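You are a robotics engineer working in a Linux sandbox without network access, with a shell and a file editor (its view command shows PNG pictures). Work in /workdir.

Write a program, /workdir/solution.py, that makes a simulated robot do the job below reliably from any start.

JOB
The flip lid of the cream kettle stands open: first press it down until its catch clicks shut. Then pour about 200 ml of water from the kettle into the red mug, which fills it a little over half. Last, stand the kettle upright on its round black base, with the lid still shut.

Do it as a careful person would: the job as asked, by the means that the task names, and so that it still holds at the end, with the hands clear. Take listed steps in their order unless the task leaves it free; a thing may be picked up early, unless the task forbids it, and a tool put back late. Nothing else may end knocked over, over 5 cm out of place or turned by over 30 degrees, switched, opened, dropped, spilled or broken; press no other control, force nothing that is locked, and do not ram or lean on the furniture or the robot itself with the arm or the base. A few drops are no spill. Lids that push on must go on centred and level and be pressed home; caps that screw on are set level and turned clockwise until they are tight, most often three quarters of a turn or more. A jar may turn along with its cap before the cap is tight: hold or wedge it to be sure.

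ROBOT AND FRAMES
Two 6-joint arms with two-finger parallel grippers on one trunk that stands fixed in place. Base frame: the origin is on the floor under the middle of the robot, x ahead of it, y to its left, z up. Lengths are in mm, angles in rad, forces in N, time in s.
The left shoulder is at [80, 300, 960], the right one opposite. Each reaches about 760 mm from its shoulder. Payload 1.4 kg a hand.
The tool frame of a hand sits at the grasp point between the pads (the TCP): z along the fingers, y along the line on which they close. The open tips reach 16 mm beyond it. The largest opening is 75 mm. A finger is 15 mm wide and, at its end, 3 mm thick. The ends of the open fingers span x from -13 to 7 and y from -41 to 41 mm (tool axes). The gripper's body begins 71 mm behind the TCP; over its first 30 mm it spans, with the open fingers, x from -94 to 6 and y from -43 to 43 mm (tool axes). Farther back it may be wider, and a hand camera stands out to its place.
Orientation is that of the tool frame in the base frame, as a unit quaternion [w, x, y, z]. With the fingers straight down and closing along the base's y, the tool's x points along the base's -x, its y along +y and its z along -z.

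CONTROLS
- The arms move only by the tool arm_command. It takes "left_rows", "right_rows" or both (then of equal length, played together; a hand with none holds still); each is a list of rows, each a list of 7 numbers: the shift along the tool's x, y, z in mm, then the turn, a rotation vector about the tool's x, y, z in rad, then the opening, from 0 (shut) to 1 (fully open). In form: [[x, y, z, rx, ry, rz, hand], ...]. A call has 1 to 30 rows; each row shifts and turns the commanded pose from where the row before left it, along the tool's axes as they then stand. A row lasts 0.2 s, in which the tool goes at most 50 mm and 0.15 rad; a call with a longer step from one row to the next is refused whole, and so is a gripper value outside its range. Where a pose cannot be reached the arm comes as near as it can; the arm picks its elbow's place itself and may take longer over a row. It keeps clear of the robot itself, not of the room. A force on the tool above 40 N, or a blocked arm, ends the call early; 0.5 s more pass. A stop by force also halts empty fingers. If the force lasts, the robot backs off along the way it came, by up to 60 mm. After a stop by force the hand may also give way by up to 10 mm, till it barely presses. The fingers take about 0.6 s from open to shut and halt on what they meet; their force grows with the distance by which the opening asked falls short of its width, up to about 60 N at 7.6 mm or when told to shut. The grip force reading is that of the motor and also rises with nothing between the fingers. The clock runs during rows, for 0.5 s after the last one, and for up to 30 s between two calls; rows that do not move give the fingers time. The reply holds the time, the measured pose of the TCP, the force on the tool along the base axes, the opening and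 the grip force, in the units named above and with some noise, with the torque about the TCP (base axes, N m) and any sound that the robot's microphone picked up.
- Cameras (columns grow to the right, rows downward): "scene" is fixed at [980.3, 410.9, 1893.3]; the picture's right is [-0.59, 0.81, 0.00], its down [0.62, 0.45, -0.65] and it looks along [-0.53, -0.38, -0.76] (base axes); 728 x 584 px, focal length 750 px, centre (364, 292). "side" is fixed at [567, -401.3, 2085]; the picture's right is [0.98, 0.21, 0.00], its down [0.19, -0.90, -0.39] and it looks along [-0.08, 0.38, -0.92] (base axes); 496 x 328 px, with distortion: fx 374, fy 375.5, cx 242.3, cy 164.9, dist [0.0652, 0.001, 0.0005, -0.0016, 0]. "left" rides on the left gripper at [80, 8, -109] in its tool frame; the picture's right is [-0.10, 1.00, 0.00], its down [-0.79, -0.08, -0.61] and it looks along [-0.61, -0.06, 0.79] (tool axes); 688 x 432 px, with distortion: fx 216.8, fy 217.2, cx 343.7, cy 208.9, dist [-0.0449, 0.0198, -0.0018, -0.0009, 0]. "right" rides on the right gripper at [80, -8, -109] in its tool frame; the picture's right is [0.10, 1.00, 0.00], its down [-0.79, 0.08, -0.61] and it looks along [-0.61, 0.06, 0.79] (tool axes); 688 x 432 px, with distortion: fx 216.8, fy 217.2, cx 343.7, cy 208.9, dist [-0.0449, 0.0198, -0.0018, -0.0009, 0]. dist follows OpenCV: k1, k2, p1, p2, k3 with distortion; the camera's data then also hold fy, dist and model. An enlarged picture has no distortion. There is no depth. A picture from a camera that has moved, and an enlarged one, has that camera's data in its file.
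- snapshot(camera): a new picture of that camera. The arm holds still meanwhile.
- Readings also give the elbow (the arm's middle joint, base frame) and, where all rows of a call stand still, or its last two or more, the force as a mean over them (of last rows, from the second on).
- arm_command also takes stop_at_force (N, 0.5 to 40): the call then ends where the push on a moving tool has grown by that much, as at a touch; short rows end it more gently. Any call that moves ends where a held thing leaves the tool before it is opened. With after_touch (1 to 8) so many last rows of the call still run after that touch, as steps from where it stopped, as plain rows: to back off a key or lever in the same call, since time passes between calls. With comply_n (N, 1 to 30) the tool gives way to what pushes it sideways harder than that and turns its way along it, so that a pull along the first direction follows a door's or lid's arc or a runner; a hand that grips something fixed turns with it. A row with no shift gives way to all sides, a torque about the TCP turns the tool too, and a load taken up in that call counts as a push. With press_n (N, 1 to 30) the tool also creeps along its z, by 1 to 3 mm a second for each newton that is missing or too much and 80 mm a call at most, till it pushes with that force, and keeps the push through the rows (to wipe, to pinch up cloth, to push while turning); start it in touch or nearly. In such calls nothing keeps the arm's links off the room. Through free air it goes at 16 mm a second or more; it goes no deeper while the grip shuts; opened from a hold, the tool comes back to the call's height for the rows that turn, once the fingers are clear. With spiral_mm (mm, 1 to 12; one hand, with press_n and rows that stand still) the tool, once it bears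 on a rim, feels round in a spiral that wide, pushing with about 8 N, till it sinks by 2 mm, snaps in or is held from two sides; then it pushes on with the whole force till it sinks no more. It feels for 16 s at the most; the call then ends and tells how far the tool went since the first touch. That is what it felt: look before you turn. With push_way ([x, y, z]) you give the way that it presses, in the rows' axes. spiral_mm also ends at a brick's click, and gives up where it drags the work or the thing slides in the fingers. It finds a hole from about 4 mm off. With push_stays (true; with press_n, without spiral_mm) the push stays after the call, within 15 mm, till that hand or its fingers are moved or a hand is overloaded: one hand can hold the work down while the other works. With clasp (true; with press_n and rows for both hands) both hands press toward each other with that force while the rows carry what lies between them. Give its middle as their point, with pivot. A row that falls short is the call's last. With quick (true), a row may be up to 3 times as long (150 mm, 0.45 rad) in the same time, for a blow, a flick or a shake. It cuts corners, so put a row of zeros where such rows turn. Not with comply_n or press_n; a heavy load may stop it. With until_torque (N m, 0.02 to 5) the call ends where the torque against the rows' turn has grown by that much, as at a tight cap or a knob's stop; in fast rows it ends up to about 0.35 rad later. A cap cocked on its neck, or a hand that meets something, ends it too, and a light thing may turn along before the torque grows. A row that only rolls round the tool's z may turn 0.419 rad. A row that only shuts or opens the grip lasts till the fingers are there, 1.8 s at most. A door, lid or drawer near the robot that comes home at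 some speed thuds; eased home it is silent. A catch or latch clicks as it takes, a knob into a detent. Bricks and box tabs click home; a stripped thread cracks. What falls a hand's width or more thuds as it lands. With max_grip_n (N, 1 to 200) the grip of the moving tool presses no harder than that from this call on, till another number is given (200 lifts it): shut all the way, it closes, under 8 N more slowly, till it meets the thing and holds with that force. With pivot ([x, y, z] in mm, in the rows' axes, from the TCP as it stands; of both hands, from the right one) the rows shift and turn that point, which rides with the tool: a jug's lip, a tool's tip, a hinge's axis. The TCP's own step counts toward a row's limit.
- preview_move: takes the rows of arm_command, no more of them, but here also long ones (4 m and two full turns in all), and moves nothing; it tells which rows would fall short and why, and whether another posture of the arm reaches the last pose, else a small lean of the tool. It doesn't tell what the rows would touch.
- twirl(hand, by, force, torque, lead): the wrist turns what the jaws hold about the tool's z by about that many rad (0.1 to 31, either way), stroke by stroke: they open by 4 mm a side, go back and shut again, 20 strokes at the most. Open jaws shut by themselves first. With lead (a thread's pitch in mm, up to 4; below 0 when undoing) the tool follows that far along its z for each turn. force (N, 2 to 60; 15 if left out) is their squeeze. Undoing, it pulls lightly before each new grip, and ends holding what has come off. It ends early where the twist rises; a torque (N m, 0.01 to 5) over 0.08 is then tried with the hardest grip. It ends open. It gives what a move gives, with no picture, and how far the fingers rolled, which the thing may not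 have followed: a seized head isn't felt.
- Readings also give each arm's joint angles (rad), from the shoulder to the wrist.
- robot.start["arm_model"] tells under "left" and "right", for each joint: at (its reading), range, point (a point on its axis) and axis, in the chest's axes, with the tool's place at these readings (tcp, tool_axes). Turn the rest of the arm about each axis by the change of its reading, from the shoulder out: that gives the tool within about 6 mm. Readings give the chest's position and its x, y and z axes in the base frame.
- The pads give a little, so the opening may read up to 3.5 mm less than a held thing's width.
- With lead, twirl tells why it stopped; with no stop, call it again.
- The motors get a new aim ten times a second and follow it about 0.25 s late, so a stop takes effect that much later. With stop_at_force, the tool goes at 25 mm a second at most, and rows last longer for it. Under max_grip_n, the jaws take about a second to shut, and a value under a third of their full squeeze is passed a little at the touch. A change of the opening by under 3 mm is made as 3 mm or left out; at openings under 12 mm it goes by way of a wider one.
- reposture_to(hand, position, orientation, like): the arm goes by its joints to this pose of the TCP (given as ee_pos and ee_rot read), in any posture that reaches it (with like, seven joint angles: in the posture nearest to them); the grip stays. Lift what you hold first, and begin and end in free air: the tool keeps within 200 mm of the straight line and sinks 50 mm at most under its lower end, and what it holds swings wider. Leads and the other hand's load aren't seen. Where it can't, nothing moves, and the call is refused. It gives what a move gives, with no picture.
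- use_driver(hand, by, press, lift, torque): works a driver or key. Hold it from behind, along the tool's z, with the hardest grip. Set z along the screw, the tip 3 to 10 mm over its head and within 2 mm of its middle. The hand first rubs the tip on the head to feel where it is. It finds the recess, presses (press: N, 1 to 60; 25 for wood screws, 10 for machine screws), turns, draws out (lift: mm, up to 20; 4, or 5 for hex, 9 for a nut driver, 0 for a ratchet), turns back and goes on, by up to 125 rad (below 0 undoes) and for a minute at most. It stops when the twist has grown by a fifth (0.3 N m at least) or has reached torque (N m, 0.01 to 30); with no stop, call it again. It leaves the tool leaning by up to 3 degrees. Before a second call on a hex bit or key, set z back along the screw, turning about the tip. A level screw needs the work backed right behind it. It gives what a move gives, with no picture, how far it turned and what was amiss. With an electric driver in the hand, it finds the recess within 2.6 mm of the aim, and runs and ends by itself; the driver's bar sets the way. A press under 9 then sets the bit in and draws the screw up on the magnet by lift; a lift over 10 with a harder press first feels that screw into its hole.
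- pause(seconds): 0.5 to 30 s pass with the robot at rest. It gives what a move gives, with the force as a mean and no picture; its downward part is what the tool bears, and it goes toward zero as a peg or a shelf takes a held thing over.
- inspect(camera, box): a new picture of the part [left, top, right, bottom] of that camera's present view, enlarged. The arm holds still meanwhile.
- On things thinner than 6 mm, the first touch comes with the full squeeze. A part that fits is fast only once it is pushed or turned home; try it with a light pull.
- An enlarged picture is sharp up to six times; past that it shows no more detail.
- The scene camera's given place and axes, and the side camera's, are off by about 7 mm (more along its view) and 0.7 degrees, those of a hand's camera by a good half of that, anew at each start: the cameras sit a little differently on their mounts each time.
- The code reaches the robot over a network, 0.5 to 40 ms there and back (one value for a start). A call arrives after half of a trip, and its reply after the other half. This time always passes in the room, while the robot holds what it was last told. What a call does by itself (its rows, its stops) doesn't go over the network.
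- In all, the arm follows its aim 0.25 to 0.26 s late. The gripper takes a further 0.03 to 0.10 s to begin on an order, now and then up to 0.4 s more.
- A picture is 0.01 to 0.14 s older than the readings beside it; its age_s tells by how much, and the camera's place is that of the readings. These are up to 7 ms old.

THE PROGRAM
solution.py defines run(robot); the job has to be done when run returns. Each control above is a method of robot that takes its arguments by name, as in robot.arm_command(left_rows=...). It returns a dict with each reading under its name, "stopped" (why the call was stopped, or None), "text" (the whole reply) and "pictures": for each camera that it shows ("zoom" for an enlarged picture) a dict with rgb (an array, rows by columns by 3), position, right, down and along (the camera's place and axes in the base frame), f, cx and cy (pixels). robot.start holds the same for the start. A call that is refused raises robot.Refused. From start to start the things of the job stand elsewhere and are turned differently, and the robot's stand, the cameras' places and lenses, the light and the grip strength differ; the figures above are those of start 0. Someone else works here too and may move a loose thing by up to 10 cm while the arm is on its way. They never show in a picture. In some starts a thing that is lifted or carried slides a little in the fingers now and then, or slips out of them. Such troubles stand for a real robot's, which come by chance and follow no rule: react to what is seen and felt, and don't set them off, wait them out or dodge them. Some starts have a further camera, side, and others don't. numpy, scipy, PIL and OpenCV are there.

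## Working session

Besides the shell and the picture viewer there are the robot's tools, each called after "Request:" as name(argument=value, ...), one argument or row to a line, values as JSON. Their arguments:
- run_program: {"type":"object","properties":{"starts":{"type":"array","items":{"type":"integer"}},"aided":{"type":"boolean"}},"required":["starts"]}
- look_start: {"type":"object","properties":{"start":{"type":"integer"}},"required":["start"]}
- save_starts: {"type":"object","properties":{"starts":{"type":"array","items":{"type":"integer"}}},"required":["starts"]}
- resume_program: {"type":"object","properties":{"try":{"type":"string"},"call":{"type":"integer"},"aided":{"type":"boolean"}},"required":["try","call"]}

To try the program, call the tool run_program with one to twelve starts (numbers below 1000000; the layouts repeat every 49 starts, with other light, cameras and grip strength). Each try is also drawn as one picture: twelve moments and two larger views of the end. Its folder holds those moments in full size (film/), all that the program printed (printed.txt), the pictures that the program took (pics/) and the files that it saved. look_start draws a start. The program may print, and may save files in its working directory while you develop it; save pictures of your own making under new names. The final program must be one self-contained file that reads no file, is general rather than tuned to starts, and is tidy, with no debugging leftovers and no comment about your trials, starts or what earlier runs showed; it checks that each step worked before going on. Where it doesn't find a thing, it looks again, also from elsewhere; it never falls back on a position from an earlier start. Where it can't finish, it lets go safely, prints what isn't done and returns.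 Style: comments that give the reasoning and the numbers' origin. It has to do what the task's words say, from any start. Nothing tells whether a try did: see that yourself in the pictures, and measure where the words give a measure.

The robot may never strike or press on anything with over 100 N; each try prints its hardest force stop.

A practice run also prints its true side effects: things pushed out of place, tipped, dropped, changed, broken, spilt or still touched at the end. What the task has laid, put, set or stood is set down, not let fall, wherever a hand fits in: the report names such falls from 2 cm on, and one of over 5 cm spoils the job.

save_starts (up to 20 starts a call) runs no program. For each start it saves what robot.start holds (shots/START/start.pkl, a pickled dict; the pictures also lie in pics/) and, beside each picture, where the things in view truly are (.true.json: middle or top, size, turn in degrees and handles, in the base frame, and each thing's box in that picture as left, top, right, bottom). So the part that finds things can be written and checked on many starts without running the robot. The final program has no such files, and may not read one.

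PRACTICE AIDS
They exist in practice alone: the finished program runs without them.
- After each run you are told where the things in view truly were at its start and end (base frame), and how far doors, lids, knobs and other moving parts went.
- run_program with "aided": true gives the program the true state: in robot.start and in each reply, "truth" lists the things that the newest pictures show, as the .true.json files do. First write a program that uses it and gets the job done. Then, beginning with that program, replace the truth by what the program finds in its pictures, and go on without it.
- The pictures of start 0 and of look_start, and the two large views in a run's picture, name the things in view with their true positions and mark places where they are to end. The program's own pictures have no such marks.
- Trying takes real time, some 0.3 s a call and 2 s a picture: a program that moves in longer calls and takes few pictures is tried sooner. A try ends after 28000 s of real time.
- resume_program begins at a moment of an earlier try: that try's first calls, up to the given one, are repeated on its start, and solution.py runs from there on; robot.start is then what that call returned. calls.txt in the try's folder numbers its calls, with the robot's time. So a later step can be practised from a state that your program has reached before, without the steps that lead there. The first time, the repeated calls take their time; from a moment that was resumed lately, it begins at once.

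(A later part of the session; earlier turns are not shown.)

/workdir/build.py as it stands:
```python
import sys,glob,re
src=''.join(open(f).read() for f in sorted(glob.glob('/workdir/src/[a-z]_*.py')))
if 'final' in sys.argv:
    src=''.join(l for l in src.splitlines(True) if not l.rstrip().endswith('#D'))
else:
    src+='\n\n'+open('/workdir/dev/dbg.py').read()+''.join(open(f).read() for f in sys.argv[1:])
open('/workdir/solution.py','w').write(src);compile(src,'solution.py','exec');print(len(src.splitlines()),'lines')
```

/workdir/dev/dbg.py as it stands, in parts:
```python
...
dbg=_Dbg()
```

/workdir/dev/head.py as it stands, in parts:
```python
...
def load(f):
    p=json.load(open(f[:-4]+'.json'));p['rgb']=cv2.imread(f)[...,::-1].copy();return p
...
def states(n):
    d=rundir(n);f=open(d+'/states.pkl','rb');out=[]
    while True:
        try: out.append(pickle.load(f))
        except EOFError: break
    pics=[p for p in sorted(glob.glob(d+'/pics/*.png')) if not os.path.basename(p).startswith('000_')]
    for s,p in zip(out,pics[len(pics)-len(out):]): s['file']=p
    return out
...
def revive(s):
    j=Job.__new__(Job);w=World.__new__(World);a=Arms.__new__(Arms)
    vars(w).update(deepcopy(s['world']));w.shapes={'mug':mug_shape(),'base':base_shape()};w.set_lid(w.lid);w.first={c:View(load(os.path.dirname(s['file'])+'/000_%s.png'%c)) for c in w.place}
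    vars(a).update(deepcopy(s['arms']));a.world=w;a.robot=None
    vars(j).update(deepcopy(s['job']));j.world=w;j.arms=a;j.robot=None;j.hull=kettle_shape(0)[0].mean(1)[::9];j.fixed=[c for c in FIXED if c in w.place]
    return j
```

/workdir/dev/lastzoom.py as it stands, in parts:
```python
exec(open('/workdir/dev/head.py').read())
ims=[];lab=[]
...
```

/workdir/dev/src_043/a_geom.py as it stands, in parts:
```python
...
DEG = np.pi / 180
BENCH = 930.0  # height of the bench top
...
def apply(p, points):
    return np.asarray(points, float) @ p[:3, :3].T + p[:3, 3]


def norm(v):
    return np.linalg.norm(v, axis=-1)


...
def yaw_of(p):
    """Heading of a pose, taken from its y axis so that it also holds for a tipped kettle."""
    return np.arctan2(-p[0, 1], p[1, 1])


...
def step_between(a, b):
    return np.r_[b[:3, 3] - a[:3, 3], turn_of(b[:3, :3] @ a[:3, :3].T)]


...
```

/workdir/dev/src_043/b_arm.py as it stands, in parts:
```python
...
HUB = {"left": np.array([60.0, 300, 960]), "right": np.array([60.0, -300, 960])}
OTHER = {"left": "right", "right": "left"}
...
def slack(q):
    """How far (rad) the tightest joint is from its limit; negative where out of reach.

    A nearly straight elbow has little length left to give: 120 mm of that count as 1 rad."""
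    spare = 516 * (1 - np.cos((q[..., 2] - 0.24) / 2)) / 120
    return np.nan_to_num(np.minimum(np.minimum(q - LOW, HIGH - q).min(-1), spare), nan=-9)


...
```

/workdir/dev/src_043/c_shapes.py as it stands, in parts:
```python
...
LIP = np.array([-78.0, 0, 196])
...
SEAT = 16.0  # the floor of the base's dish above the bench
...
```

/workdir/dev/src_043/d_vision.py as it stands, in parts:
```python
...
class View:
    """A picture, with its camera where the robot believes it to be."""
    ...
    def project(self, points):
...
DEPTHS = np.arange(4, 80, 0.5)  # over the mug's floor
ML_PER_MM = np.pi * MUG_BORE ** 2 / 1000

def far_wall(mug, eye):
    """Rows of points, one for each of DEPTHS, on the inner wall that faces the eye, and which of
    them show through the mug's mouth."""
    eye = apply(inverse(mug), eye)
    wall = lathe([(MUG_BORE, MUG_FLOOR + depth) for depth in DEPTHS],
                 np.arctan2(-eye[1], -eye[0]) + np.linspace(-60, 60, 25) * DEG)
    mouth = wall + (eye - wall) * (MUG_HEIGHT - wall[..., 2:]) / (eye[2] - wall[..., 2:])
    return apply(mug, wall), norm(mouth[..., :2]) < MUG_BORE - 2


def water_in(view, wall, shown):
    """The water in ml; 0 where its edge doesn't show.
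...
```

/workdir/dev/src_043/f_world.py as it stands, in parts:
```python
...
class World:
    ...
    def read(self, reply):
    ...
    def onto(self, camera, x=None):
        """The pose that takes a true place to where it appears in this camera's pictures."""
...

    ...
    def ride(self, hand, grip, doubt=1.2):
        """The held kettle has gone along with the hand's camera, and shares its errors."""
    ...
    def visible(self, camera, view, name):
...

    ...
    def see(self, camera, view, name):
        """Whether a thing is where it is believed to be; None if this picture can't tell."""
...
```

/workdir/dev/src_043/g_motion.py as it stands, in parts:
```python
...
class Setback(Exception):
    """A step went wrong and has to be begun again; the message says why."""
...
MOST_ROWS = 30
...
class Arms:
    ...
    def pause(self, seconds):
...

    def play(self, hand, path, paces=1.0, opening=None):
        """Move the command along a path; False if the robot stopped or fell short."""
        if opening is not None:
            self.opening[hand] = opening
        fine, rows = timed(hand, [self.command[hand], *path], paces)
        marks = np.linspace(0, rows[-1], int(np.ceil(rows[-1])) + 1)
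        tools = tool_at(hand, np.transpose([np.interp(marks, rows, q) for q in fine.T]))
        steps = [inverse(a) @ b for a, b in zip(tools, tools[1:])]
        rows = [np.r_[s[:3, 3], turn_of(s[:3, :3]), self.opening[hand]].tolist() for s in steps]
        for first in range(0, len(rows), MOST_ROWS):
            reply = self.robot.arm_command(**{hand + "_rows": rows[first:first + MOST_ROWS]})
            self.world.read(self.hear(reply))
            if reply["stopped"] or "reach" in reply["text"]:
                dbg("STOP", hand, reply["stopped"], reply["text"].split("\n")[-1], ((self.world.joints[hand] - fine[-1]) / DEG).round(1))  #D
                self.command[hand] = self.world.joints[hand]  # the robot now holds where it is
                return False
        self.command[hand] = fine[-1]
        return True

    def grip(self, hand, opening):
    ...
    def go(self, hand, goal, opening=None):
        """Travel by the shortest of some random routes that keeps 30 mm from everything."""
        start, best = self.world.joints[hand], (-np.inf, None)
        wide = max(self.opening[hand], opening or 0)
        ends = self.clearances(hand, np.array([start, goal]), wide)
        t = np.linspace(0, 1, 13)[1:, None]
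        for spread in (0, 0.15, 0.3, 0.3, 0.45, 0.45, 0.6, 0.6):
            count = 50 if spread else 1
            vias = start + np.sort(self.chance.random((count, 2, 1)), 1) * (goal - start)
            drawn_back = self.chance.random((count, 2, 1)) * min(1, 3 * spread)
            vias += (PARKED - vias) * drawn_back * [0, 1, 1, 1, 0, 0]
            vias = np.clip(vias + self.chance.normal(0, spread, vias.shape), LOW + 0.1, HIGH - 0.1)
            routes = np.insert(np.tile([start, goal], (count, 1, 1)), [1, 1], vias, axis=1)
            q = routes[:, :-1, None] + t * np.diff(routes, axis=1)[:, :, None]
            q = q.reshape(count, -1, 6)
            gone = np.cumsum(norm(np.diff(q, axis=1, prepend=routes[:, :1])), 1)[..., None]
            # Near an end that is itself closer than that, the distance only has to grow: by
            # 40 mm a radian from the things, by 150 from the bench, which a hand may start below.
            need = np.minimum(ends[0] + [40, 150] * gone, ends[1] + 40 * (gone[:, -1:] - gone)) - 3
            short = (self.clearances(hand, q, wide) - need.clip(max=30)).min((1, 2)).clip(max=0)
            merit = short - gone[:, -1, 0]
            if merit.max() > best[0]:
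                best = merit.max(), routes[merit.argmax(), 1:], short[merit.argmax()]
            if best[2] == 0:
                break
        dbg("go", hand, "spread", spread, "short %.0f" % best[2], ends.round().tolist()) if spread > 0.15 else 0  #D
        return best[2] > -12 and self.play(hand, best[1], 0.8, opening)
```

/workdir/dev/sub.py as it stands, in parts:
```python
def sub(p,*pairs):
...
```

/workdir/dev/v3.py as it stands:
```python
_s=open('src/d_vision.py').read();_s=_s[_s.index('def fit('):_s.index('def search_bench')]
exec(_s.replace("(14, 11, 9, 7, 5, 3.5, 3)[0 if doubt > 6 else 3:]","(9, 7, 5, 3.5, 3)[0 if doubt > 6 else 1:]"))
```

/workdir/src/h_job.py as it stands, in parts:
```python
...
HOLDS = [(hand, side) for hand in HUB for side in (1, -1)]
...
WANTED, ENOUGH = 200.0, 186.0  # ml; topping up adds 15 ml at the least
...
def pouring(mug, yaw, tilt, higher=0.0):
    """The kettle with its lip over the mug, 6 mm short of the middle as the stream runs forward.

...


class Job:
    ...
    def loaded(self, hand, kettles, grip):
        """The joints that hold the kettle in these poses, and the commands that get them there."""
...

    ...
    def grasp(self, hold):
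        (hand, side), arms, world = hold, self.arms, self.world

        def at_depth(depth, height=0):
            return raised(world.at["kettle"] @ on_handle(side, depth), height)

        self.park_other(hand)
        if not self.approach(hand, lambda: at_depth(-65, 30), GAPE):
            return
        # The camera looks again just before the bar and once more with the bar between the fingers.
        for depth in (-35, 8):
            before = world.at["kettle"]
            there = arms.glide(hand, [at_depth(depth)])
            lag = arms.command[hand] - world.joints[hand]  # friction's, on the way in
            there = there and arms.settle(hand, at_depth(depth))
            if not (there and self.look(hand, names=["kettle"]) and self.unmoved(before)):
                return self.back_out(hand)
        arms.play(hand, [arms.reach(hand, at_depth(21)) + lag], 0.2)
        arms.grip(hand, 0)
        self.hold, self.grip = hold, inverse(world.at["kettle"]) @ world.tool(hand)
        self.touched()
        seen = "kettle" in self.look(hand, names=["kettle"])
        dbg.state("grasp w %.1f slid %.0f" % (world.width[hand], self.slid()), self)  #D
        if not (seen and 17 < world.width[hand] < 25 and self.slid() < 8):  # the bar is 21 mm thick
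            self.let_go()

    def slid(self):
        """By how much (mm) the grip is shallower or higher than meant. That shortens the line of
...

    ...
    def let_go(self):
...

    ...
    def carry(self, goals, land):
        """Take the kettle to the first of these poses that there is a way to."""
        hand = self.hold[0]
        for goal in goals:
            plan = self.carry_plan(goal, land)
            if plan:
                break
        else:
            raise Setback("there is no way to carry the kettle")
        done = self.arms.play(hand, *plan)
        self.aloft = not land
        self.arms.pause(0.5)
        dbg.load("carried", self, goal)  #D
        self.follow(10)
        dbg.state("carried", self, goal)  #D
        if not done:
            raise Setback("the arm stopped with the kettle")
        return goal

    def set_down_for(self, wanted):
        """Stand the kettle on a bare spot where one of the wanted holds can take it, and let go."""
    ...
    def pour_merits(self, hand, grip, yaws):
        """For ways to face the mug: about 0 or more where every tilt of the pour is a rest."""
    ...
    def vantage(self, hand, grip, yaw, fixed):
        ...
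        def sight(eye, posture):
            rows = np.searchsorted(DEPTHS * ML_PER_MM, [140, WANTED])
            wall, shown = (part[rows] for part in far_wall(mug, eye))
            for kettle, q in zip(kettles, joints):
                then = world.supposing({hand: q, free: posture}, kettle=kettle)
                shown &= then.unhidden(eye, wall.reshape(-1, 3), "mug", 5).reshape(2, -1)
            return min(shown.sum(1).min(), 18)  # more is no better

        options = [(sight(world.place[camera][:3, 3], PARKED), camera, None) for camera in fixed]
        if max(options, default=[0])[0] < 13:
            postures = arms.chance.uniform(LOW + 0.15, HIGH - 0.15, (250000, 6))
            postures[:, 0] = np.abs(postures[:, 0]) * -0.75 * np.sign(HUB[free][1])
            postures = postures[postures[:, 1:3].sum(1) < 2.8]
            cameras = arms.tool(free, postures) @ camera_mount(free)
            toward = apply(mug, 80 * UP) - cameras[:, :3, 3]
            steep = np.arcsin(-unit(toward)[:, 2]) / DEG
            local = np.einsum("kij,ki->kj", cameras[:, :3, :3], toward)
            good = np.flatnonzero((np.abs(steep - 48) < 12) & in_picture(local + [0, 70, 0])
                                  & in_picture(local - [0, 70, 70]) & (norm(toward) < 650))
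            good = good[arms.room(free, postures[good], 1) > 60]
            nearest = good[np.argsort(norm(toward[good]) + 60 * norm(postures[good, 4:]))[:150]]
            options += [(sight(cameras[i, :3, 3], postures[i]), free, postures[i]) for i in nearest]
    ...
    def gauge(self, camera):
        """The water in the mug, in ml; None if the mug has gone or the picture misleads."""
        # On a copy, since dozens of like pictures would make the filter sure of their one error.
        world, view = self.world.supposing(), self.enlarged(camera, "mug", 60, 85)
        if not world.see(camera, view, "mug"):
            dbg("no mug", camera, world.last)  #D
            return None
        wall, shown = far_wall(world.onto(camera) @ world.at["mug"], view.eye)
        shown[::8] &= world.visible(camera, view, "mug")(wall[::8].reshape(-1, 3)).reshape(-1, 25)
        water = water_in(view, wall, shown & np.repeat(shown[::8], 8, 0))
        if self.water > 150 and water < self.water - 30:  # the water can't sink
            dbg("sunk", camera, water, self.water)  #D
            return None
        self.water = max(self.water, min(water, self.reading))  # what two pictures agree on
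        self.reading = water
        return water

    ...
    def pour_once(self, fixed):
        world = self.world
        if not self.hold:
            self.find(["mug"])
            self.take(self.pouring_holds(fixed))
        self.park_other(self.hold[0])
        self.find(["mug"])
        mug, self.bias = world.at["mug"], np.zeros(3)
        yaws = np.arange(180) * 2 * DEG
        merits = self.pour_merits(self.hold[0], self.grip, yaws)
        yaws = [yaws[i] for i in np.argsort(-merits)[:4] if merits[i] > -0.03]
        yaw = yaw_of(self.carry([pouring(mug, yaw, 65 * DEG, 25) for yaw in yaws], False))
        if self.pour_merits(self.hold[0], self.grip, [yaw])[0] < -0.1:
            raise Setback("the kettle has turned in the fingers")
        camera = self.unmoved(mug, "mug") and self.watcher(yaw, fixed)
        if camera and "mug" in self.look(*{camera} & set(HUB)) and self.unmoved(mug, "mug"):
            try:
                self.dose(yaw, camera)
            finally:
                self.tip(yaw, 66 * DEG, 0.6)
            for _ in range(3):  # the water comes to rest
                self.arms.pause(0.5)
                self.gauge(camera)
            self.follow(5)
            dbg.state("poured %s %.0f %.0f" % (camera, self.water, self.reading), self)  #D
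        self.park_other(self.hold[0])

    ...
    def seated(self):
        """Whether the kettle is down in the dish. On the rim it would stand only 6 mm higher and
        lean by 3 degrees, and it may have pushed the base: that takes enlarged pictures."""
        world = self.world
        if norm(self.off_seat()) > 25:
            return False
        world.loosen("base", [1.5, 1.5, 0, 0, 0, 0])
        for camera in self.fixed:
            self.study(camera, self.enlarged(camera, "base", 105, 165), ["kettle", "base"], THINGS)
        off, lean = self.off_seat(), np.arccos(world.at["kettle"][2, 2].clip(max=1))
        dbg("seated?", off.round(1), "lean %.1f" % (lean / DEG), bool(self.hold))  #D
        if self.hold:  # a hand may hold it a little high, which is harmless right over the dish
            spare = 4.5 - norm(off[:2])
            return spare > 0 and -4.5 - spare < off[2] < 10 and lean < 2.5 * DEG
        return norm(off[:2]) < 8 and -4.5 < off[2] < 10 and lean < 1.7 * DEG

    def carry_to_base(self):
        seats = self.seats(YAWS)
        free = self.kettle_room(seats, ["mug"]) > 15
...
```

Request:
resume_program(
  try="047_start132",
  call=80,
)

```text
start 132: the program ran to its end; ended at 134 s after 12 calls; force stops 0; side effects: kettle tipped; kettle is still touched; picture: runs/051_start132/film.png
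truly, at the start (base frame, mm): kettle lid middle [580.0, 16.0, 1186.0], turned to 81.8 degrees (shut 0.0, open 82.0); kettle middle [582.0, 38.0, 1028.0], turned -96.0 degrees; mug middle [538.0, -232.0, 977.0], turned -162.0 degrees; kettle base middle [545.0, 323.0, 941.0], turned 3.0 degrees; kettle switch middle [483.0, 24.0, 952.0], turned to 0.0 degrees (shut 0.0, open 14.0); assembly bench third drawer middle [556.0, 300.0, 762.0], slid to 0.0 (shut 0.0, open 379.0); bench sponge middle [650.0, -350.0, 945.0]
truly, at the end (base frame, mm): kettle lid middle [527.0, -209.0, 1163.0], turned to -0.0 degrees (shut 0.0, open 82.0); kettle middle [437.0, -158.0, 1147.0], turned 150.0 degrees; mug middle [538.0, -232.0, 977.0], turned -162.0 degrees; kettle base middle [545.0, 323.0, 941.0], turned 3.0 degrees; kettle switch middle [415.0, -35.0, 1138.0], turned to -0.0 degrees (shut 0.0, open 14.0); cartridge fuse middle [710.0, -110.0, 941.0], turned -100.0 degrees; cartridge fuse middle [710.0, -210.0, 941.0], turned -74.0 degrees; drilling jig clamp middle [918.0, -80.0, 983.0], turned to -0.0 degrees (shut 0.0, open 90.0); cartridge fuse middle [710.0, -310.0, 941.0], turned -106.0 degrees; bench sponge middle [650.0, -350.0, 945.0]
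truly, parts that move: kettle lid turns from 0 (shut) to 82 (open) degrees: 81.8 at the start, -0 to 81.8 on the way, -0 at the end; kettle switch turns from 0 (shut) to 14 (open) degrees: 0 at the start, 0 to 0 on the way, -0 at the end; assembly bench third drawer slides from 0 (shut) to 379 (open) mm: 0 at the start, 0 to 0 on the way, 0 at the end; drilling jig clamp turns from 0 (shut) to 90 (open) degrees: -0 at the start, -0 to -0 on the way, -0 at the end
    10  [ 0.21  0.06  0.    0.89  0.7   1.16 -0.81] [0.02 0.   0.   1.59 0.21 0.35 1.01] [-4.6, 2.3, -7.4] 103.5
    10  [ 0.42  0.47  0.    0.82  0.24  0.74 -1.63] [0.02 0.   0.   1.59 0.21 0.35 1.01] [-7.9, 4.5, -5.5] 106.0
elbow .8 True [ 0.1 -1.   1.  -0.2  0.8 -0.6]
    10  [ 0.22  0.07  0.    0.89  0.69  1.15 -0.83] [0.02 0.   0.   1.59 0.21 0.35 1.01] [4.2, -2.2, 5.1] 108.6
    10  [ 0.42  0.55  0.    0.67  0.3   0.74 -1.64] [0.02 0.   0.   1.59 0.21 0.35 1.01] [-9.8, 6.4, -9.4] 111.2
elbow .65 True [ 0.2 -0.7  1.  -0.3  0.4 -0.2]
    10  [ 0.22  0.08  0.    0.88  0.69  1.15 -0.82] [0.02 0.   0.   1.59 0.21 0.35 1.01] [5.5, -0.5, 7.0] 113.7
    11  [ 0.42  0.61  0.    0.52  0.35  0.74 -1.64] [0.02 0.   0.   1.59 0.21 0.35 1.01] [-9.3, 4.9, -6.4] 116.5
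still True [-0.1 -1.9  2.3 -2.1  0.8 -0.1]
    10  [ 0.22  0.08  0.    0.87  0.71  1.14 -0.82] [0.02 0.   0.   1.59 0.21 0.35 1.01] [4.3, -2.2, 8.7] 119.2
    20  [ 0.42  0.63  0.    0.47  0.39  0.74 -1.64] [ 0.02 -0.    0.    1.6   0.21  0.35  1.01] [-8.5, 4.1, -7.6] 123.7
slow True [ 0.2 -0.5 -0.5 -0.2  0.4 -0.2]
    10  [ 0.22  0.07  0.    0.9   0.7   1.15 -0.83] [ 0.02 -0.    0.    1.6   0.21  0.35  1.01] [4.5, -1.7, 6.3] 126.2
    10  [ 0.42  0.58  0.    0.58  0.33  0.74 -1.63] [ 0.02 -0.    0.    1.6   0.21  0.35  1.01] [-6.0, 2.4, -4.8] 128.7
elbow .56 True [ 0.1 -1.   1.  -1.   0.4 -0.3]
    10  [ 0.22  0.08  0.    0.87  0.7   1.16 -0.83] [ 0.02 -0.    0.    1.6   0.21  0.35  1.01] [1.2, -1.3, 3.6] 131.2
    10  [ 0.42  0.61  0.    0.53  0.36  0.74 -1.64] [ 0.02 -0.    0.    1.6   0.21  0.35  1.01] [-10.1, 3.3, -9.4] 133.8
plain True [ 0.2 -1.9  2.8 -1.5  0.5 -0.2]
```

```bash
cd /workdir && sed -n 41,200p runs/047_start132/dbg.txt | cut -c1-200 | grep -v "miss\|refit" | head -50
cat > dev/p132.py <<'EOF'
exec(open('/workdir/dev/head.py').read())
S=states('47_132')
Z=[s for s in S if s['kind']=='inspect']
print(len(Z))
ims=[]
for s in Z[::max(1,len(Z)//12)][:12]:
    j=revive(s);pic=load(s['file']);view=View(pic);w=j.world;cam=s['camera']
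    ok=w.see(cam,view,'mug')
    wall,shown=far_wall(w.onto(cam)@w.at['mug'],view.eye)
    shown[::8]&=w.visible(cam,view,'mug')(wall[::8].reshape(-1,3)).reshape(-1,25)
    shown=shown&np.repeat(shown[::8],8,0)
    print(s['calls'],cam,ok,shown.sum(1)[::16],water_in(view,wall,shown))
    im=pic['rgb'][...,::-1].copy()
    for u in view.project(wall[::8][shown[::8]]): cv2.circle(im,tuple(int(v) for v in u),1,(0,255,0),-1)
    ims.append(cv2.resize(im,(330,330)))
while len(ims)%4: ims.append(ims[0]*0)
cv2.imwrite('v/a.png',np.vstack([np.hstack(ims[i:i+4]) for i in range(0,len(ims),4)]))
EOF
python dev/p132.py
```

```text
107 147s pour 0.102 150.0
107 147s vantage 18 left
108 147s take ('right', -1) now 1.00 False
112 156s approach ['base', 'kettle'] [437.  -1. 929.] yaw 146.7 tilt -0.1 side -0.1
132 172s grasp w 21.6 slid -24 [438.   3. 930.] yaw 140.9 tilt -0.2 side -0.0 grip [  1.9   3.2 -22.9   4.1  -0.4   0.7]
133 172s pour 0.07 150.0
135 180s    dq [ 0.1  7.8  5.4 14.1 -6.9 -0.8] model [ 0.   3.2  3.1  7.2 -4.  -0.9] q [ 3.  1. 96. 19. 66. 54.]
139 181s carried [ 369. -119. 1035.] yaw 147.3 tilt 72.7 side 7.5 off [ -0.3  -4.7 -49.2  -2.4  10.5  -3.2] grip [  1.    3.4 -23.7   3.9  -0.5   0.1]
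139 181s pour 0.058 150.0
139 181s vantage 17 left
154 194s pour 68.0 [0 0] [ 369. -117. 1032.] yaw 146.9 tilt 72.1 side 5.1 grip [  1.1   2.5 -23.5   4.2  -0.6  -0.4]
163 199s pour 70.0 [0 0] [ 369. -112. 1045.] yaw 146.6 tilt 76.6 side 6.7 grip [  1.5   2.4 -23.6   4.4  -0.6  -0.5]
172 203s pour 72.0 [0 0] [ 374. -107. 1054.] yaw 146.5 tilt 78.6 side 6.7 grip [  1.    2.6 -23.7   4.4  -0.6  -0.5]
185 210s pour 74.0 [0 0 0 0] [ 377. -103. 1060.] yaw 146.4 tilt 80.4 side 6.4 grip [  1.1   2.8 -24.    4.4  -0.7  -0.5]
198 217s pour 76.0 [0 0 0 0] [ 382. -100. 1064.] yaw 147.0 tilt 81.8 side 6.2 grip [  0.9   3.3 -23.2   4.3  -0.9  -0.5]
211 224s pour 78.0 [0 0 0 0] [ 383. -101. 1070.] yaw 147.0 tilt 84.3 side 6.3 grip [  1.    3.2 -24.    4.4  -0.9  -0.6]
224 231s pour 80.0 [0 0 0 0] [ 387. -103. 1076.] yaw 146.8 tilt 86.2 side 6.5 grip [  0.9   3.1 -24.3   4.4  -0.9  -0.6]
237 238s pour 82.0 [0 0 0 0] [ 387. -102. 1084.] yaw 146.4 tilt 89.0 side 6.8 grip [  1.    2.9 -23.7   4.4  -1.   -0.7]
250 245s pour 84.0 [0 0 0 0] [ 393. -104. 1091.] yaw 146.4 tilt 90.6 side 6.6 grip [  1.    3.1 -23.2   4.4  -1.2  -0.7]
263 252s pour 86.0 [0 0 0 0] [ 397. -104. 1100.] yaw 146.3 tilt 92.7 side 6.6 grip [  0.6   2.5 -23.6   4.4  -1.4  -0.8]
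276 259s pour 88.0 [0 0 0 0] [ 398. -104. 1107.] yaw 146.1 tilt 94.8 side 6.6 grip [  0.5   2.4 -23.5   4.5  -1.5  -0.7]
287 265s poured left 0 0 [ 391. -104. 1051.] yaw 148.3 tilt 71.4 side 4.1 grip [  0.4   2.3 -23.4   4.4  -1.4  -0.8]
289 270s pour 0.074 152.0
291 274s    dq [ 0.1  7.1  4.8 11.3 -6.   0.2] model [ 0.   3.2  3.1  7.  -4.4 -0.6] q [ 2.  2. 93. 24. 70. 50.]
295 275s carried [ 364. -122. 1050.] yaw 150.0 tilt 71.4 side 5.4 off [ -0.6  -1.5 -34.3  -1.6   8.2  -2.3] grip [  1.    2.6 -23.2   4.3  -1.2  -0.7]
295 275s pour 0.071 152.0
295 275s vantage 18 left
312 289s poured left 307 308 [ 358. -124. 1029.] yaw 150.1 tilt 71.6 side 5.0 grip [  0.9   3.  -23.    4.2  -1.1  -0.8]
314 295s seat [181.9 450.3 -82.9]
314 295s base {('left', 1): np.float64(1.0), ('left', -1): np.float64(1.0), ('right', 1): np.float64(-36.16), ('right', -1): np.float64(-36.16)}
314 295s set down 58 [0.96] [0.8]
316 303s    dq [ -0.1  -1.5   7.2 -16.3  -2.3  10.5] model [ 0.   3.4  3.2 13.1 -1.4  6.2] q [ 24.   8. 123. -19.  60. -15.]
320 304s carried [513. -18. 934.] yaw 174.8 tilt 0.0 side -3.4 off [ 2.7 -8.3  3.9  3.4 -0.1 -5.2] grip [  0.6   3.1 -21.5   3.3  -1.1  -0.7]
326 310s fingers clear by 38
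327 312s let go [510. -33. 933.] yaw 165.3 tilt -0.0 side -0.3
328 312s take ('left', 1) now -0.51 ('left', -80, 20)
333 321s approach ['kettle'] [509. -33. 931.] yaw 165.4 tilt -0.3 side -0.2
339 326s pinch w 21.2 [509. -33. 931.] yaw 165.3 tilt -0.3 side -0.1
345 332s spun [511. -32. 930.] yaw -175.0 tilt -0.2 side -0.3
346 332s take ('left', 1) now 1.00 False
351 339s approach ['kettle'] [511. -32. 930.] yaw -174.7 tilt -0.1 side -0.2
366 348s grasp w 20.5 slid -0 [510. -33. 930.] yaw -174.6 tilt -0.1 side -0.1 grip [ 0.8  1.6  0.9  0.  -0.3 -0. ]
367 348s seat [ 25.2 360.3  16.2]
367 348s base {('left', 1): np.float64(1.0), ('left', -1): np.float64(1.0), ('right', 1): np.float64(-36.16), ('right', -1): np.float64(-36.16)}
370 357s    dq [ 0.2  0.3  0.5  1.7 -0.6 -1.1] model [ 0.   2.8  2.   2.8 -2.6 -6.5] q [-20.  27.  86.  -8.  54. -23.]
374 358s carried [535. 323. 944.] yaw -50.9 tilt -2.0 side -0.5 off [-0.7 -4.7 -2.   1.2  1.6 -0.9] grip [-1.2  2.9  2.1 -0.5 -1.1 -0.4]
374 358s seat [-0.2  4.9  2. ]
376 358s seated? [-0.4  4.9 -0.1] lean 2.1 True
381 364s hop [539. 326. 943.] yaw -51.2 tilt -0.5 side 0.1 off [ 4.4 -5.  -3.   0.5  0.3 -0.7] grip [-2.2  3.9  2.3 -0.4 -1.2 -0.4]
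381 364s seat [-4.3  1.6  3. ]
54
144 left True [0 0 5 9 8 8 8 8 5 3] 0.0
158 left True [ 0  0  3 10  9  9  9  8  5  3] 0.0
176 left True [0 0 3 5 5 4 5 5 4 3] 0.0
189 left True [0 0 1 3 3 3 4 3 3 3] 0.0
202 left True [0 0 0 0 0 0 0 0 0 0] 0.0
215 left True [0 0 0 0 0 0 0 0 0 0] 0.0
228 left True [0 0 0 0 0 0 0 0 0 0] 0.0
241 left True [0 0 0 0 0 0 0 0 0 0] 0.0
254 left True [0 0 0 0 0 0 0 0 0 0] 0.0
267 left True [0 0 0 0 0 0 0 0 0 0] 0.0
280 left True [0 0 0 0 0 0 0 0 0 0] 0.0
305 left True [ 0  9 15 19 21 25 19 12 13 13] 306.8373909807066
```

View /workdir/v/a.png

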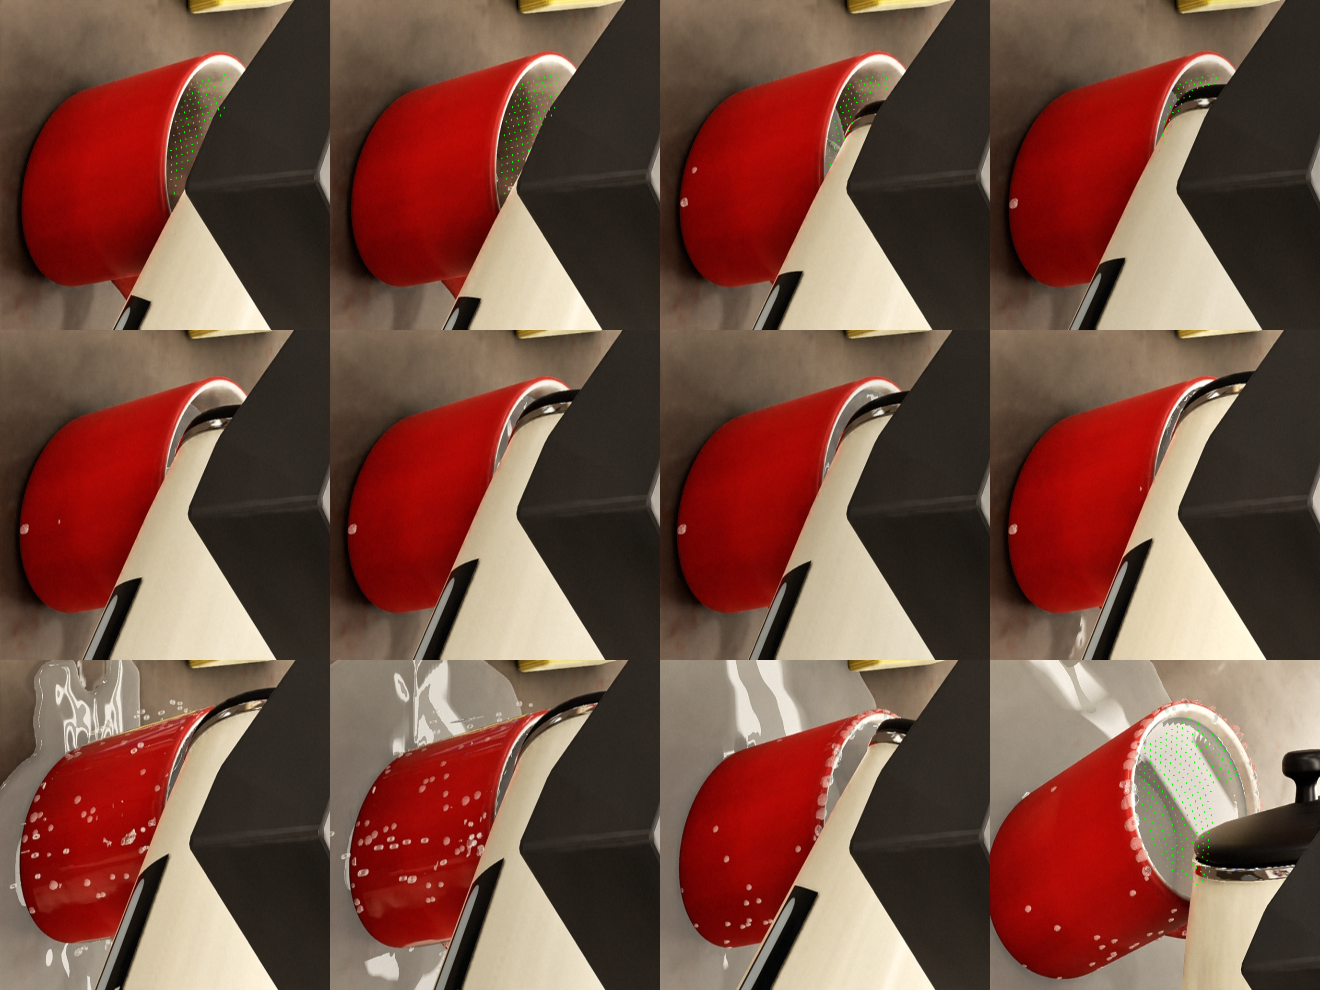

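```bash
cd /workdir && cat > dev/stat.py <<'EOF'
exec(open('/workdir/dev/head.py').read())
import re
from multiprocessing import Pool
runs=sorted(glob.glob('runs/04[367]_start*'))
U=[];OFF=[];DQ=[]
for d in runs:
    L=pickle.load(open(d+'/log.pkl','rb'))
    for e in L:
        for h in HUB:
            if not e['hold'] or e['hold'][0]!=h:
                m=np.abs(e['q'][h]-e['cmd'][h]).max()/DEG
                U.append((round(m,1),d[5:],e['calls'],e['tag'][:12],h))
        if e['tag']=='carried' and e['goal'] is not None and e['goal'][2,2]<0.6:
            K=e['at']['kettle'];g=e['goal']
            OFF.append((d[5:],(apply(K,LIP)-apply(g,LIP)).round().tolist(),round((np.arccos(K[2,2])-np.arccos(g[2,2]))/DEG,1),round(norm(step_between(g,K)[3:])/DEG,1)))
U.sort(reverse=True);print(len(U));print([u for u in U if '132' not in u[1]][:25])
for o in OFF: print(o)
EOF
python dev/stat.py
```

```text
1343
[(np.float64(3.1), '043_start101', 255, 'let go', 'left'), (np.float64(3.0), '047_start123', 191, 'poured left ', 'left'), (np.float64(2.8), '047_start123', 173, 'pour 82.0 [1', 'left'), (np.float64(2.8), '047_start123', 156, 'pour 80.0 [1', 'left'), (np.float64(2.8), '047_start123', 139, 'pour 78.0 [0', 'left'), (np.float64(2.8), '047_start123', 126, 'pour 76.0 [0', 'left'), (np.float64(2.7), '047_start123', 296, 'end [-2.3  0', 'left'), (np.float64(2.7), '047_start123', 113, 'pour 74.0 [0', 'left'), (np.float64(2.7), '047_start123', 100, 'pour 72.0 [0', 'left'), (np.float64(2.7), '047_start123', 91, 'pour 70.0 [0', 'left'), (np.float64(2.7), '047_start123', 82, 'pour 68.0 [0', 'left'), (np.float64(2.5), '043_start99', 285, 'end [-2.4  0', 'right'), (np.float64(2.5), '043_start99', 79, "approach ['k", 'left'), (np.float64(2.5), '043_start109', 283, 'end [-5.5  1', 'left'),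 (np.float64(2.2), '047_start123', 212, "approach ['k", 'left'), (np.float64(2.1), '046_start115', 98, 'pour 68.0 [0', 'left'), (np.float64(2.0), '046_start115', 142, 'pour 76.0 [0', 'left'), (np.float64(2.0), '046_start115', 129, 'pour 74.0 [0', 'left'), (np.float64(2.0), '046_start115', 116, 'pour 72.0 [0', 'left'), (np.float64(2.0), '046_start115', 107, 'pour 70.0 [0', 'left'), (np.float64(1.9), '046_start115', 229, 'poured left ', 'left'), (np.float64(1.9), '046_start115', 215, 'pour 83.7 [1', 'left'), (np.float64(1.9), '046_start115', 204, 'pour 82.9 [1', 'left'), (np.float64(1.9), '046_start115', 193, 'pour 82.0 [1', 'left'), (np.float64(1.9), '046_start115', 174, 'pour 80.0 [ ', 'left')]
('043_start100', [3.0, 6.0, -6.0], np.float64(0.4), np.float64(1.6))
('043_start101', [4.0, 11.0, -3.0], np.float64(-0.3), np.float64(2.0))
('043_start102', [3.0, 4.0, -11.0], np.float64(1.0), np.float64(1.9))
('043_start103', [6.0, -9.0, -2.0], np.float64(-1.5), np.float64(3.8))
('043_start104', [2.0, -0.0, -13.0], np.float64(2.0), np.float64(2.4))
('043_start105', [2.0, 6.0, -11.0], np.float64(0.9), np.float64(2.2))
('043_start106', [4.0, -0.0, 1.0], np.float64(0.1), np.float64(0.9))
('043_start107', [0.0, 1.0, -9.0], np.float64(1.3), np.float64(1.4))
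('043_start108', [4.0, -2.0, -2.0], np.float64(-1.2), np.float64(1.6))
('043_start109', [5.0, 5.0, -12.0], np.float64(0.3), np.float64(0.8))
('043_start98', [1.0, 2.0, -10.0], np.float64(2.2), np.float64(2.6))
('043_start99', [4.0, -2.0, -6.0], np.float64(0.5), np.float64(1.2))
('046_start110', [3.0, -1.0, -10.0], np.float64(1.1), np.float64(1.5))
('046_start111', [3.0, 5.0, -4.0], np.float64(0.1), np.float64(2.2))
('046_start112', [-0.0, 0.0, -6.0], np.float64(1.4), np.float64(1.5))
('046_start113', [0.0, 2.0, -9.0], np.float64(0.9), np.float64(1.2))
('046_start114', [-1.0, 1.0, 2.0], np.float64(0.3), np.float64(0.8))
('046_start115', [4.0, -4.0, -4.0], np.float64(0.2), np.float64(1.7))
('046_start116', [-1.0, -0.0, -3.0], np.float64(0.8), np.float64(1.2))
('046_start117', [-2.0, -0.0, -6.0], np.float64(0.5), np.float64(0.8))
('046_start118', [3.0, -2.0, -2.0], np.float64(0.2), np.float64(1.2))
('046_start119', [3.0, -2.0, -2.0], np.float64(0.6), np.float64(0.7))
('046_start120', [-0.0, -1.0, -4.0], np.float64(1.4), np.float64(1.8))
('046_start121', [2.0, 2.0, -4.0], np.float64(0.4), np.float64(1.6))
('047_start122', [1.0, 2.0, -3.0], np.float64(0.7), np.float64(0.8))
('047_start123', [-4.0, 4.0, -5.0], np.float64(0.9), np.float64(1.5))
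('047_start124', [2.0, 6.0, -6.0], np.float64(0.3), np.float64(1.8))
('047_start125', [1.0, 1.0, -1.0], np.float64(-0.2), np.float64(0.7))
('047_start126', [9.0, 7.0, -16.0], np.float64(0.5), np.float64(1.3))
('047_start127', [2.0, -2.0, -4.0], np.float64(0.2), np.float64(1.2))
('047_start128', [6.0, 2.0, -8.0], np.float64(-0.0), np.float64(0.6))
('047_start129', [-0.0, 3.0, -3.0], np.float64(0.8), np.float64(0.9))
('047_start130', [-2.0, -1.0, 1.0], np.float64(0.2), np.float64(1.2))
('047_start131', [4.0, -3.0, -7.0], np.float64(0.8), np.float64(1.5))
('047_start132', [6.0, 1.0, -6.0], np.float64(-0.0), np.float64(0.6))
('047_start132', [-7.0, -15.0, -78.0], np.float64(7.9), np.float64(11.2))
('047_start132', [-5.0, -9.0, -58.0], np.float64(6.5), np.float64(8.7))
('047_start133', [2.0, -3.0, -2.0], np.float64(-0.9), np.float64(1.4))
```

```bash
cd /workdir && cat > dev/stat2.py <<'EOF'
exec(open('/workdir/dev/head.py').read())
from multiprocessing import Pool
def one(d):
    n=d[5:8]+'_'+d.split('start')[1]
    S=states(n);out=[]
    Z=[s for s in S if s['kind']=='inspect' and s['job']['aloft']]
    for s in Z[::3]:
        j=revive(s);pic=load(s['file']);view=View(pic);w=j.world;cam=s['camera']
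        ok=w.see(cam,view,'mug')
        wall,shown=far_wall(w.onto(cam)@w.at['mug'],view.eye)
        shown[::8]&=w.visible(cam,view,'mug')(wall[::8].reshape(-1,3)).reshape(-1,25)
        shown=shown&np.repeat(shown[::8],8,0)
        rows=np.searchsorted(DEPTHS*ML_PER_MM,[100,140,170,200,240])
        out.append(shown.sum(1)[rows])
    return n,cam,np.min(out,0),np.median(out,0)
with Pool(6) as p:
    for r in p.map(one,sorted(glob.glob('runs/04[367]_start*'))): print(*r)
EOF
nproc; OMP_NUM_THREADS=1 python dev/stat2.py
```

```text
2
043_100 scene [17 19 23 25 25] [17. 19. 23. 25. 25.]
043_101 scene [19 21 23 25 25] [19. 21. 23. 25. 25.]
043_102 scene [15 19 21 23 25] [15. 19. 21. 23. 25.]
043_103 side [25 25 25 21 13] [25. 25. 25. 25. 16.]
043_104 scene [21 23 25 25 25] [21. 23. 25. 25. 25.]
043_105 scene [15 19 21 25 25] [15. 19. 21. 25. 25.]
043_106 left [ 9 15 19 23 25] [ 9. 15. 19. 23. 25.]
043_107 scene [23 25 25 25 25] [23. 25. 25. 25. 25.]
043_108 scene [19 21 23 25 25] [19. 21. 23. 25. 25.]
043_109 scene [25 25 25 25 19] [25. 25. 25. 25. 19.]
043_98 scene [21 23 25 25 25] [21. 23. 25. 25. 25.]
043_99 scene [19 21 23 25 25] [19. 21. 23. 25. 25.]
046_110 left [ 0  9 15 21 17] [ 0.   9.  15.  21.  21.5]
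046_111 scene [21 23 25 25 23] [21. 23. 25. 25. 25.]
046_112 scene [17 21 23 25 25] [17. 21. 23. 25. 25.]
046_113 left [15 19 21 25 25] [15. 19. 23. 25. 25.]
046_114 scene [13 17 21 23 25] [13. 17. 21. 23. 25.]
046_115 left [15 19 21 25 14] [15. 19. 21. 25. 21.]
046_116 scene [21 23 25 25 25] [21. 23. 25. 25. 25.]
046_117 scene [21 23 25 25 23] [21. 23. 25. 25. 25.]
046_118 left [13 17 21 25 25] [13. 19. 21. 25. 25.]
046_119 left [13 17 21 25 19] [13. 17. 21. 25. 25.]
046_120 scene [17 19 23 25 25] [17. 19. 23. 25. 25.]
046_121 left [11 15 19 23 25] [11. 15. 19. 23. 25.]
047_122 left [11 15 19 23 25] [11. 15. 19. 23. 25.]
047_123 left [ 9 15 19 23 25] [ 9. 15. 19. 23. 25.]
047_124 scene [21 23 25 25 25] [21. 23. 25. 25. 25.]
047_125 left [ 3 13 17 21 16] [ 3.  13.  17.  21.  21.5]
047_126 left [ 0 11 17 16 14] [ 0. 11. 17. 21. 22.]
047_127 left [ 9 15 19 23 25] [ 9. 15. 19. 23. 25.]
047_128 left [17 21 23 25 25] [19. 21. 23. 25. 25.]
047_129 scene [21 23 25 25 25] [21. 23. 25. 25. 25.]
047_130 scene [11 15 19 23 25] [11. 15. 19. 23. 25.]
047_131 left [13 14 15 15 14] [14. 15. 16. 16. 15.]
047_132 left [0 0 0 0 0] [0. 0. 0. 0. 0.]
047_133 scene [17 19 23 25 13] [17. 19. 23. 25. 17.]
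```

```bash
cd /workdir && cp -r src dev/src_047 && cat dev/sub.py && cat > dev/e.py <<'EOF'
exec(open('/workdir/dev/sub.py').read())
sub('src/g_motion.py','''        for first in range(0, len(rows), MOST_ROWS):
            reply = self.robot''','''        for first in range(0, len(rows), MOST_ROWS):
            resting = self.world.joints[OTHER[hand]]
            reply = self.robot''')
sub('src/g_motion.py','''                self.command[hand] = self.world.joints[hand]  # the robot now holds where it is
                return False
        self.command[hand] = fine[-1]
        return True
''','''                self.command[hand] = self.world.joints[hand]  # the robot now aims at where it is
                if reply["stopped"]:  # with the other arm too, which then sinks under a load
                    self.command[OTHER[hand]] = resting
                return False
        self.command[hand] = fine[-1]
        return True

    def check_command(self, hand, likely):
        """Rows are relative, and no reading tells the command. Friction explains 3 degrees between
        it and the likely one; more means that track of it was lost in a stop."""
        if np.abs(likely - self.command[hand]).max() > 4.5 * DEG:
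            dbg("RESYNC", hand, ((likely - self.command[hand]) / DEG).round(1))  #D
            self.command[hand] = likely
''')
sub('src/g_motion.py','''        start, best = self.world.joints[hand], (-np.inf, None)
''','''        start, best = self.world.joints[hand], (-np.inf, None)
        self.check_command(hand, start)
''')
sub('src/h_job.py','''        if not (seen and 17 < world.width[hand] < 25 and self.slid() < 8):  # the bar is 21 mm thick
''','''        if not (seen and 17 < world.width[hand] < 25 and -15 < self.slid() < 8):  # a 21 mm bar
''')
sub('src/h_job.py','''        if not done:
            raise Setback("the arm stopped with the kettle")
        return goal
''','''        if not done:
            self.aloft |= apply(self.world.at["kettle"], self.hull)[:, 2].min() > BENCH + SEAT + 20
            raise Setback("the arm stopped with the kettle")
        return goal
''')
sub('src/h_job.py','''            postures = postures[postures[:, 1:3].sum(1) < 2.8]
''','''            postures = postures[(postures[:, 1:3].sum(1) < 2.8) & (slack(postures) > 0.12)]
''')
sub('src/h_job.py','''        """The water in the mug, in ml; None if the mug has gone or the picture misleads."""''',
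'''        """The water in the mug, in ml; None if the mug has gone or the picture can't tell."""''')
sub('src/h_job.py','''        water = water_in(view, wall, shown & np.repeat(shown[::8], 8, 0))
        if self.water > 150 and water < self.water - 30:  # the water can't sink
            dbg("sunk", camera, water, self.water)  #D
            return None
''','''        shown &= np.repeat(shown[::8], 8, 0)
        water, hidden = water_in(view, wall, shown), shown[rows_at(170, WANTED)].sum(1).min() < 8
        if hidden or self.water > 150 and water < self.water - 30:  # the water can't sink
            dbg("sunk", camera, water, self.water, hidden)  #D
            return None
''')
sub('src/h_job.py','''            rows = np.searchsorted(DEPTHS * ML_PER_MM, [140, WANTED])
            wall, shown = (part[rows] for part in far_wall(mug, eye))
''','''            wall, shown = (part[rows_at(140, WANTED)] for part in far_wall(mug, eye))
''')
sub('src/d_vision.py','''def far_wall(mug, eye):''','''def rows_at(*volumes):
    return np.searchsorted(DEPTHS * ML_PER_MM, volumes)


def far_wall(mug, eye):''')
sub('src/h_job.py','''        yaw = yaw_of(self.carry([pouring(mug, yaw, 65 * DEG, 25) for yaw in yaws], False))
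        if self.pour_merits(self.hold[0], self.grip, [yaw])[0] < -0.1:
            raise Setback("the kettle has turned in the fingers")
''','''        goal = self.carry([pouring(mug, yaw, 65 * DEG, 25) for yaw in yaws], False)
        yaw, miss = yaw_of(goal), apply(goal, LIP) - apply(world.at["kettle"], LIP)
        # The lip has 71 mm to sink before it meets the rim.
        if norm(miss) > 55 or self.pour_merits(self.hold[0], self.grip, [yaw])[0] < -0.1:
            raise Setback("the kettle hangs askew")
''')
sub('src/h_job.py','''        if self.hold:
            self.arms.pause(0.5)
            if self.aloft and self.world.width[self.hold[0]] > 15:
                self.set_down_for(HOLDS)
            else:
                self.let_go()
''','''        world, hand = self.world, self.hold and self.hold[0]
        if hand:
            self.arms.pause(0.5)
            if self.aloft and world.width[hand] > 15:
                world.ride(hand, self.grip)
                self.arms.check_command(hand, self.loaded(hand, world.at["kettle"], self.grip)[1])
                self.set_down_for(HOLDS)
            else:
                self.let_go()
''')
EOF
python dev/e.py && python build.py && grep -h "dq" runs/04[367]_start*/dbg.txt | python -c "
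import sys,re,numpy as np
R=[]
for l in sys.stdin:
    a=[np.array(x.split(),float) for x in re.findall(r'\[([^\]]*)\]',l)]
    if a[0][1]>1.5: R.append(np.abs(a[0]-a[1]).max())
print(np.sort(R).round(1))"
```

```text
def sub(p,*pairs):
    p='/workdir/'+p;s=open(p).read()
    for a,b in pairs:
        assert s.count(a)==1,(p,a,s.count(a))
        s=s.replace(a,b)
    open(p,'w').write(s)
def between(p,a,b,new):
    """replace from the start of a up to (not including) b"""
    p='/workdir/'+p;s=open(p).read();assert s.count(a)==1,(a,s.count(a));i=s.index(a);j=s.index(b,i+len(a)) if b else len(s)
    open(p,'w').write(s[:i]+new+s[j:])Traceback (most recent call last):
  File "/workdir/dev/e.py", line 2, in <module>
    sub('src/g_motion.py','''        for first in range(0, len(rows), MOST_ROWS):
    ~~~^^^^^^^^^^^^^^^^^^^^^^^^^^^^^^^^^^^^^^^^^^^^^^^^^^^^^^^^^^^^^^^^^^^^^^^^^^
                reply = self.robot''','''        for first in range(0, len(rows), MOST_ROWS):
                ^^^^^^^^^^^^^^^^^^^^^^^^^^^^^^^^^^^^^^^^^^^^^^^^^^^^^^^^^^^^^^^^^^^^^^^^^^^^^
                resting = self.world.joints[OTHER[hand]]
                ^^^^^^^^^^^^^^^^^^^^^^^^^^^^^^^^^^^^^^^^
                reply = self.robot''')
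                ^^^^^^^^^^^^^^^^^^^^^^
  File "<string>", line 3, in sub
ValueError: too many values to unpack (expected 2)
```

```bash
cd /workdir && sed -i "1a _s=sub\ndef sub(p,a,b): _s(p,(a,b))" dev/e.py && python dev/e.py && python build.py && grep -h "dq" runs/04[367]_start*/dbg.txt | python -c "
import sys,re,numpy as np
R=[]
for l in sys.stdin:
    a=[np.array(x.split(),float) for x in re.findall(r'\[([^\]]*)\]',l)]
    if a[0][1]>1.5: R.append(np.abs(a[0]-a[1]).max())
print(np.sort(R).round(1))"; cat runs/047_start123/dbg.txt | grep -A14 STOP | cut -c1-250
```

```text
1884 lines
[0.5 0.6 0.8 0.9 0.9 0.9 1.  1.  1.1 1.2 1.3 1.3 1.3 1.3 1.3 1.3 1.3 1.3
 1.4 1.4 1.4 1.5 1.5 1.5 1.5 1.6 1.6 1.6 1.7 1.7 1.8 1.8 1.8 1.8 2.1 2.2
 2.7 4.2 4.3 6.9]
228 208s STOP left stopped in row 30 (left hand): the arm was blocked; the commanded pose is now the measured one stopped in row 30 (left hand): the arm was blocked; the commanded pose is now the measured one [ -0.5  -5.2  -3.5 -10.6   2.2   4.5]
229 209s    dq [ 0.   0.   0.   0.  -0.1 -0.1] model [ 0.   3.7  2.7  6.3  0.5 -6.5] q [-21.  31.  72. -16.  46.  -9.]
233 210s doubt False [False, False]
233 210s searched left kettle False
233 210s slid -0 [ 624.  295. 1042.] yaw -62.7 tilt 9.3 side 13.6 grip [-1.   2.3  0.9 -0.4 -0.2  0.3]
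233 210s SETBACK the kettle has slid in the fingers
238 234s   miss scene kettle [270.     0.13  18.83]
238 234s refit False
238 234s searched scene kettle False 
239 234s   miss side kettle [248.     0.19   9.93]
239 234s refit False
239 234s searched side kettle False 
241 244s   miss left kettle [209.     0.24   6.24]
241 244s refit False
241 244s searched left kettle True [646. 447.]
```

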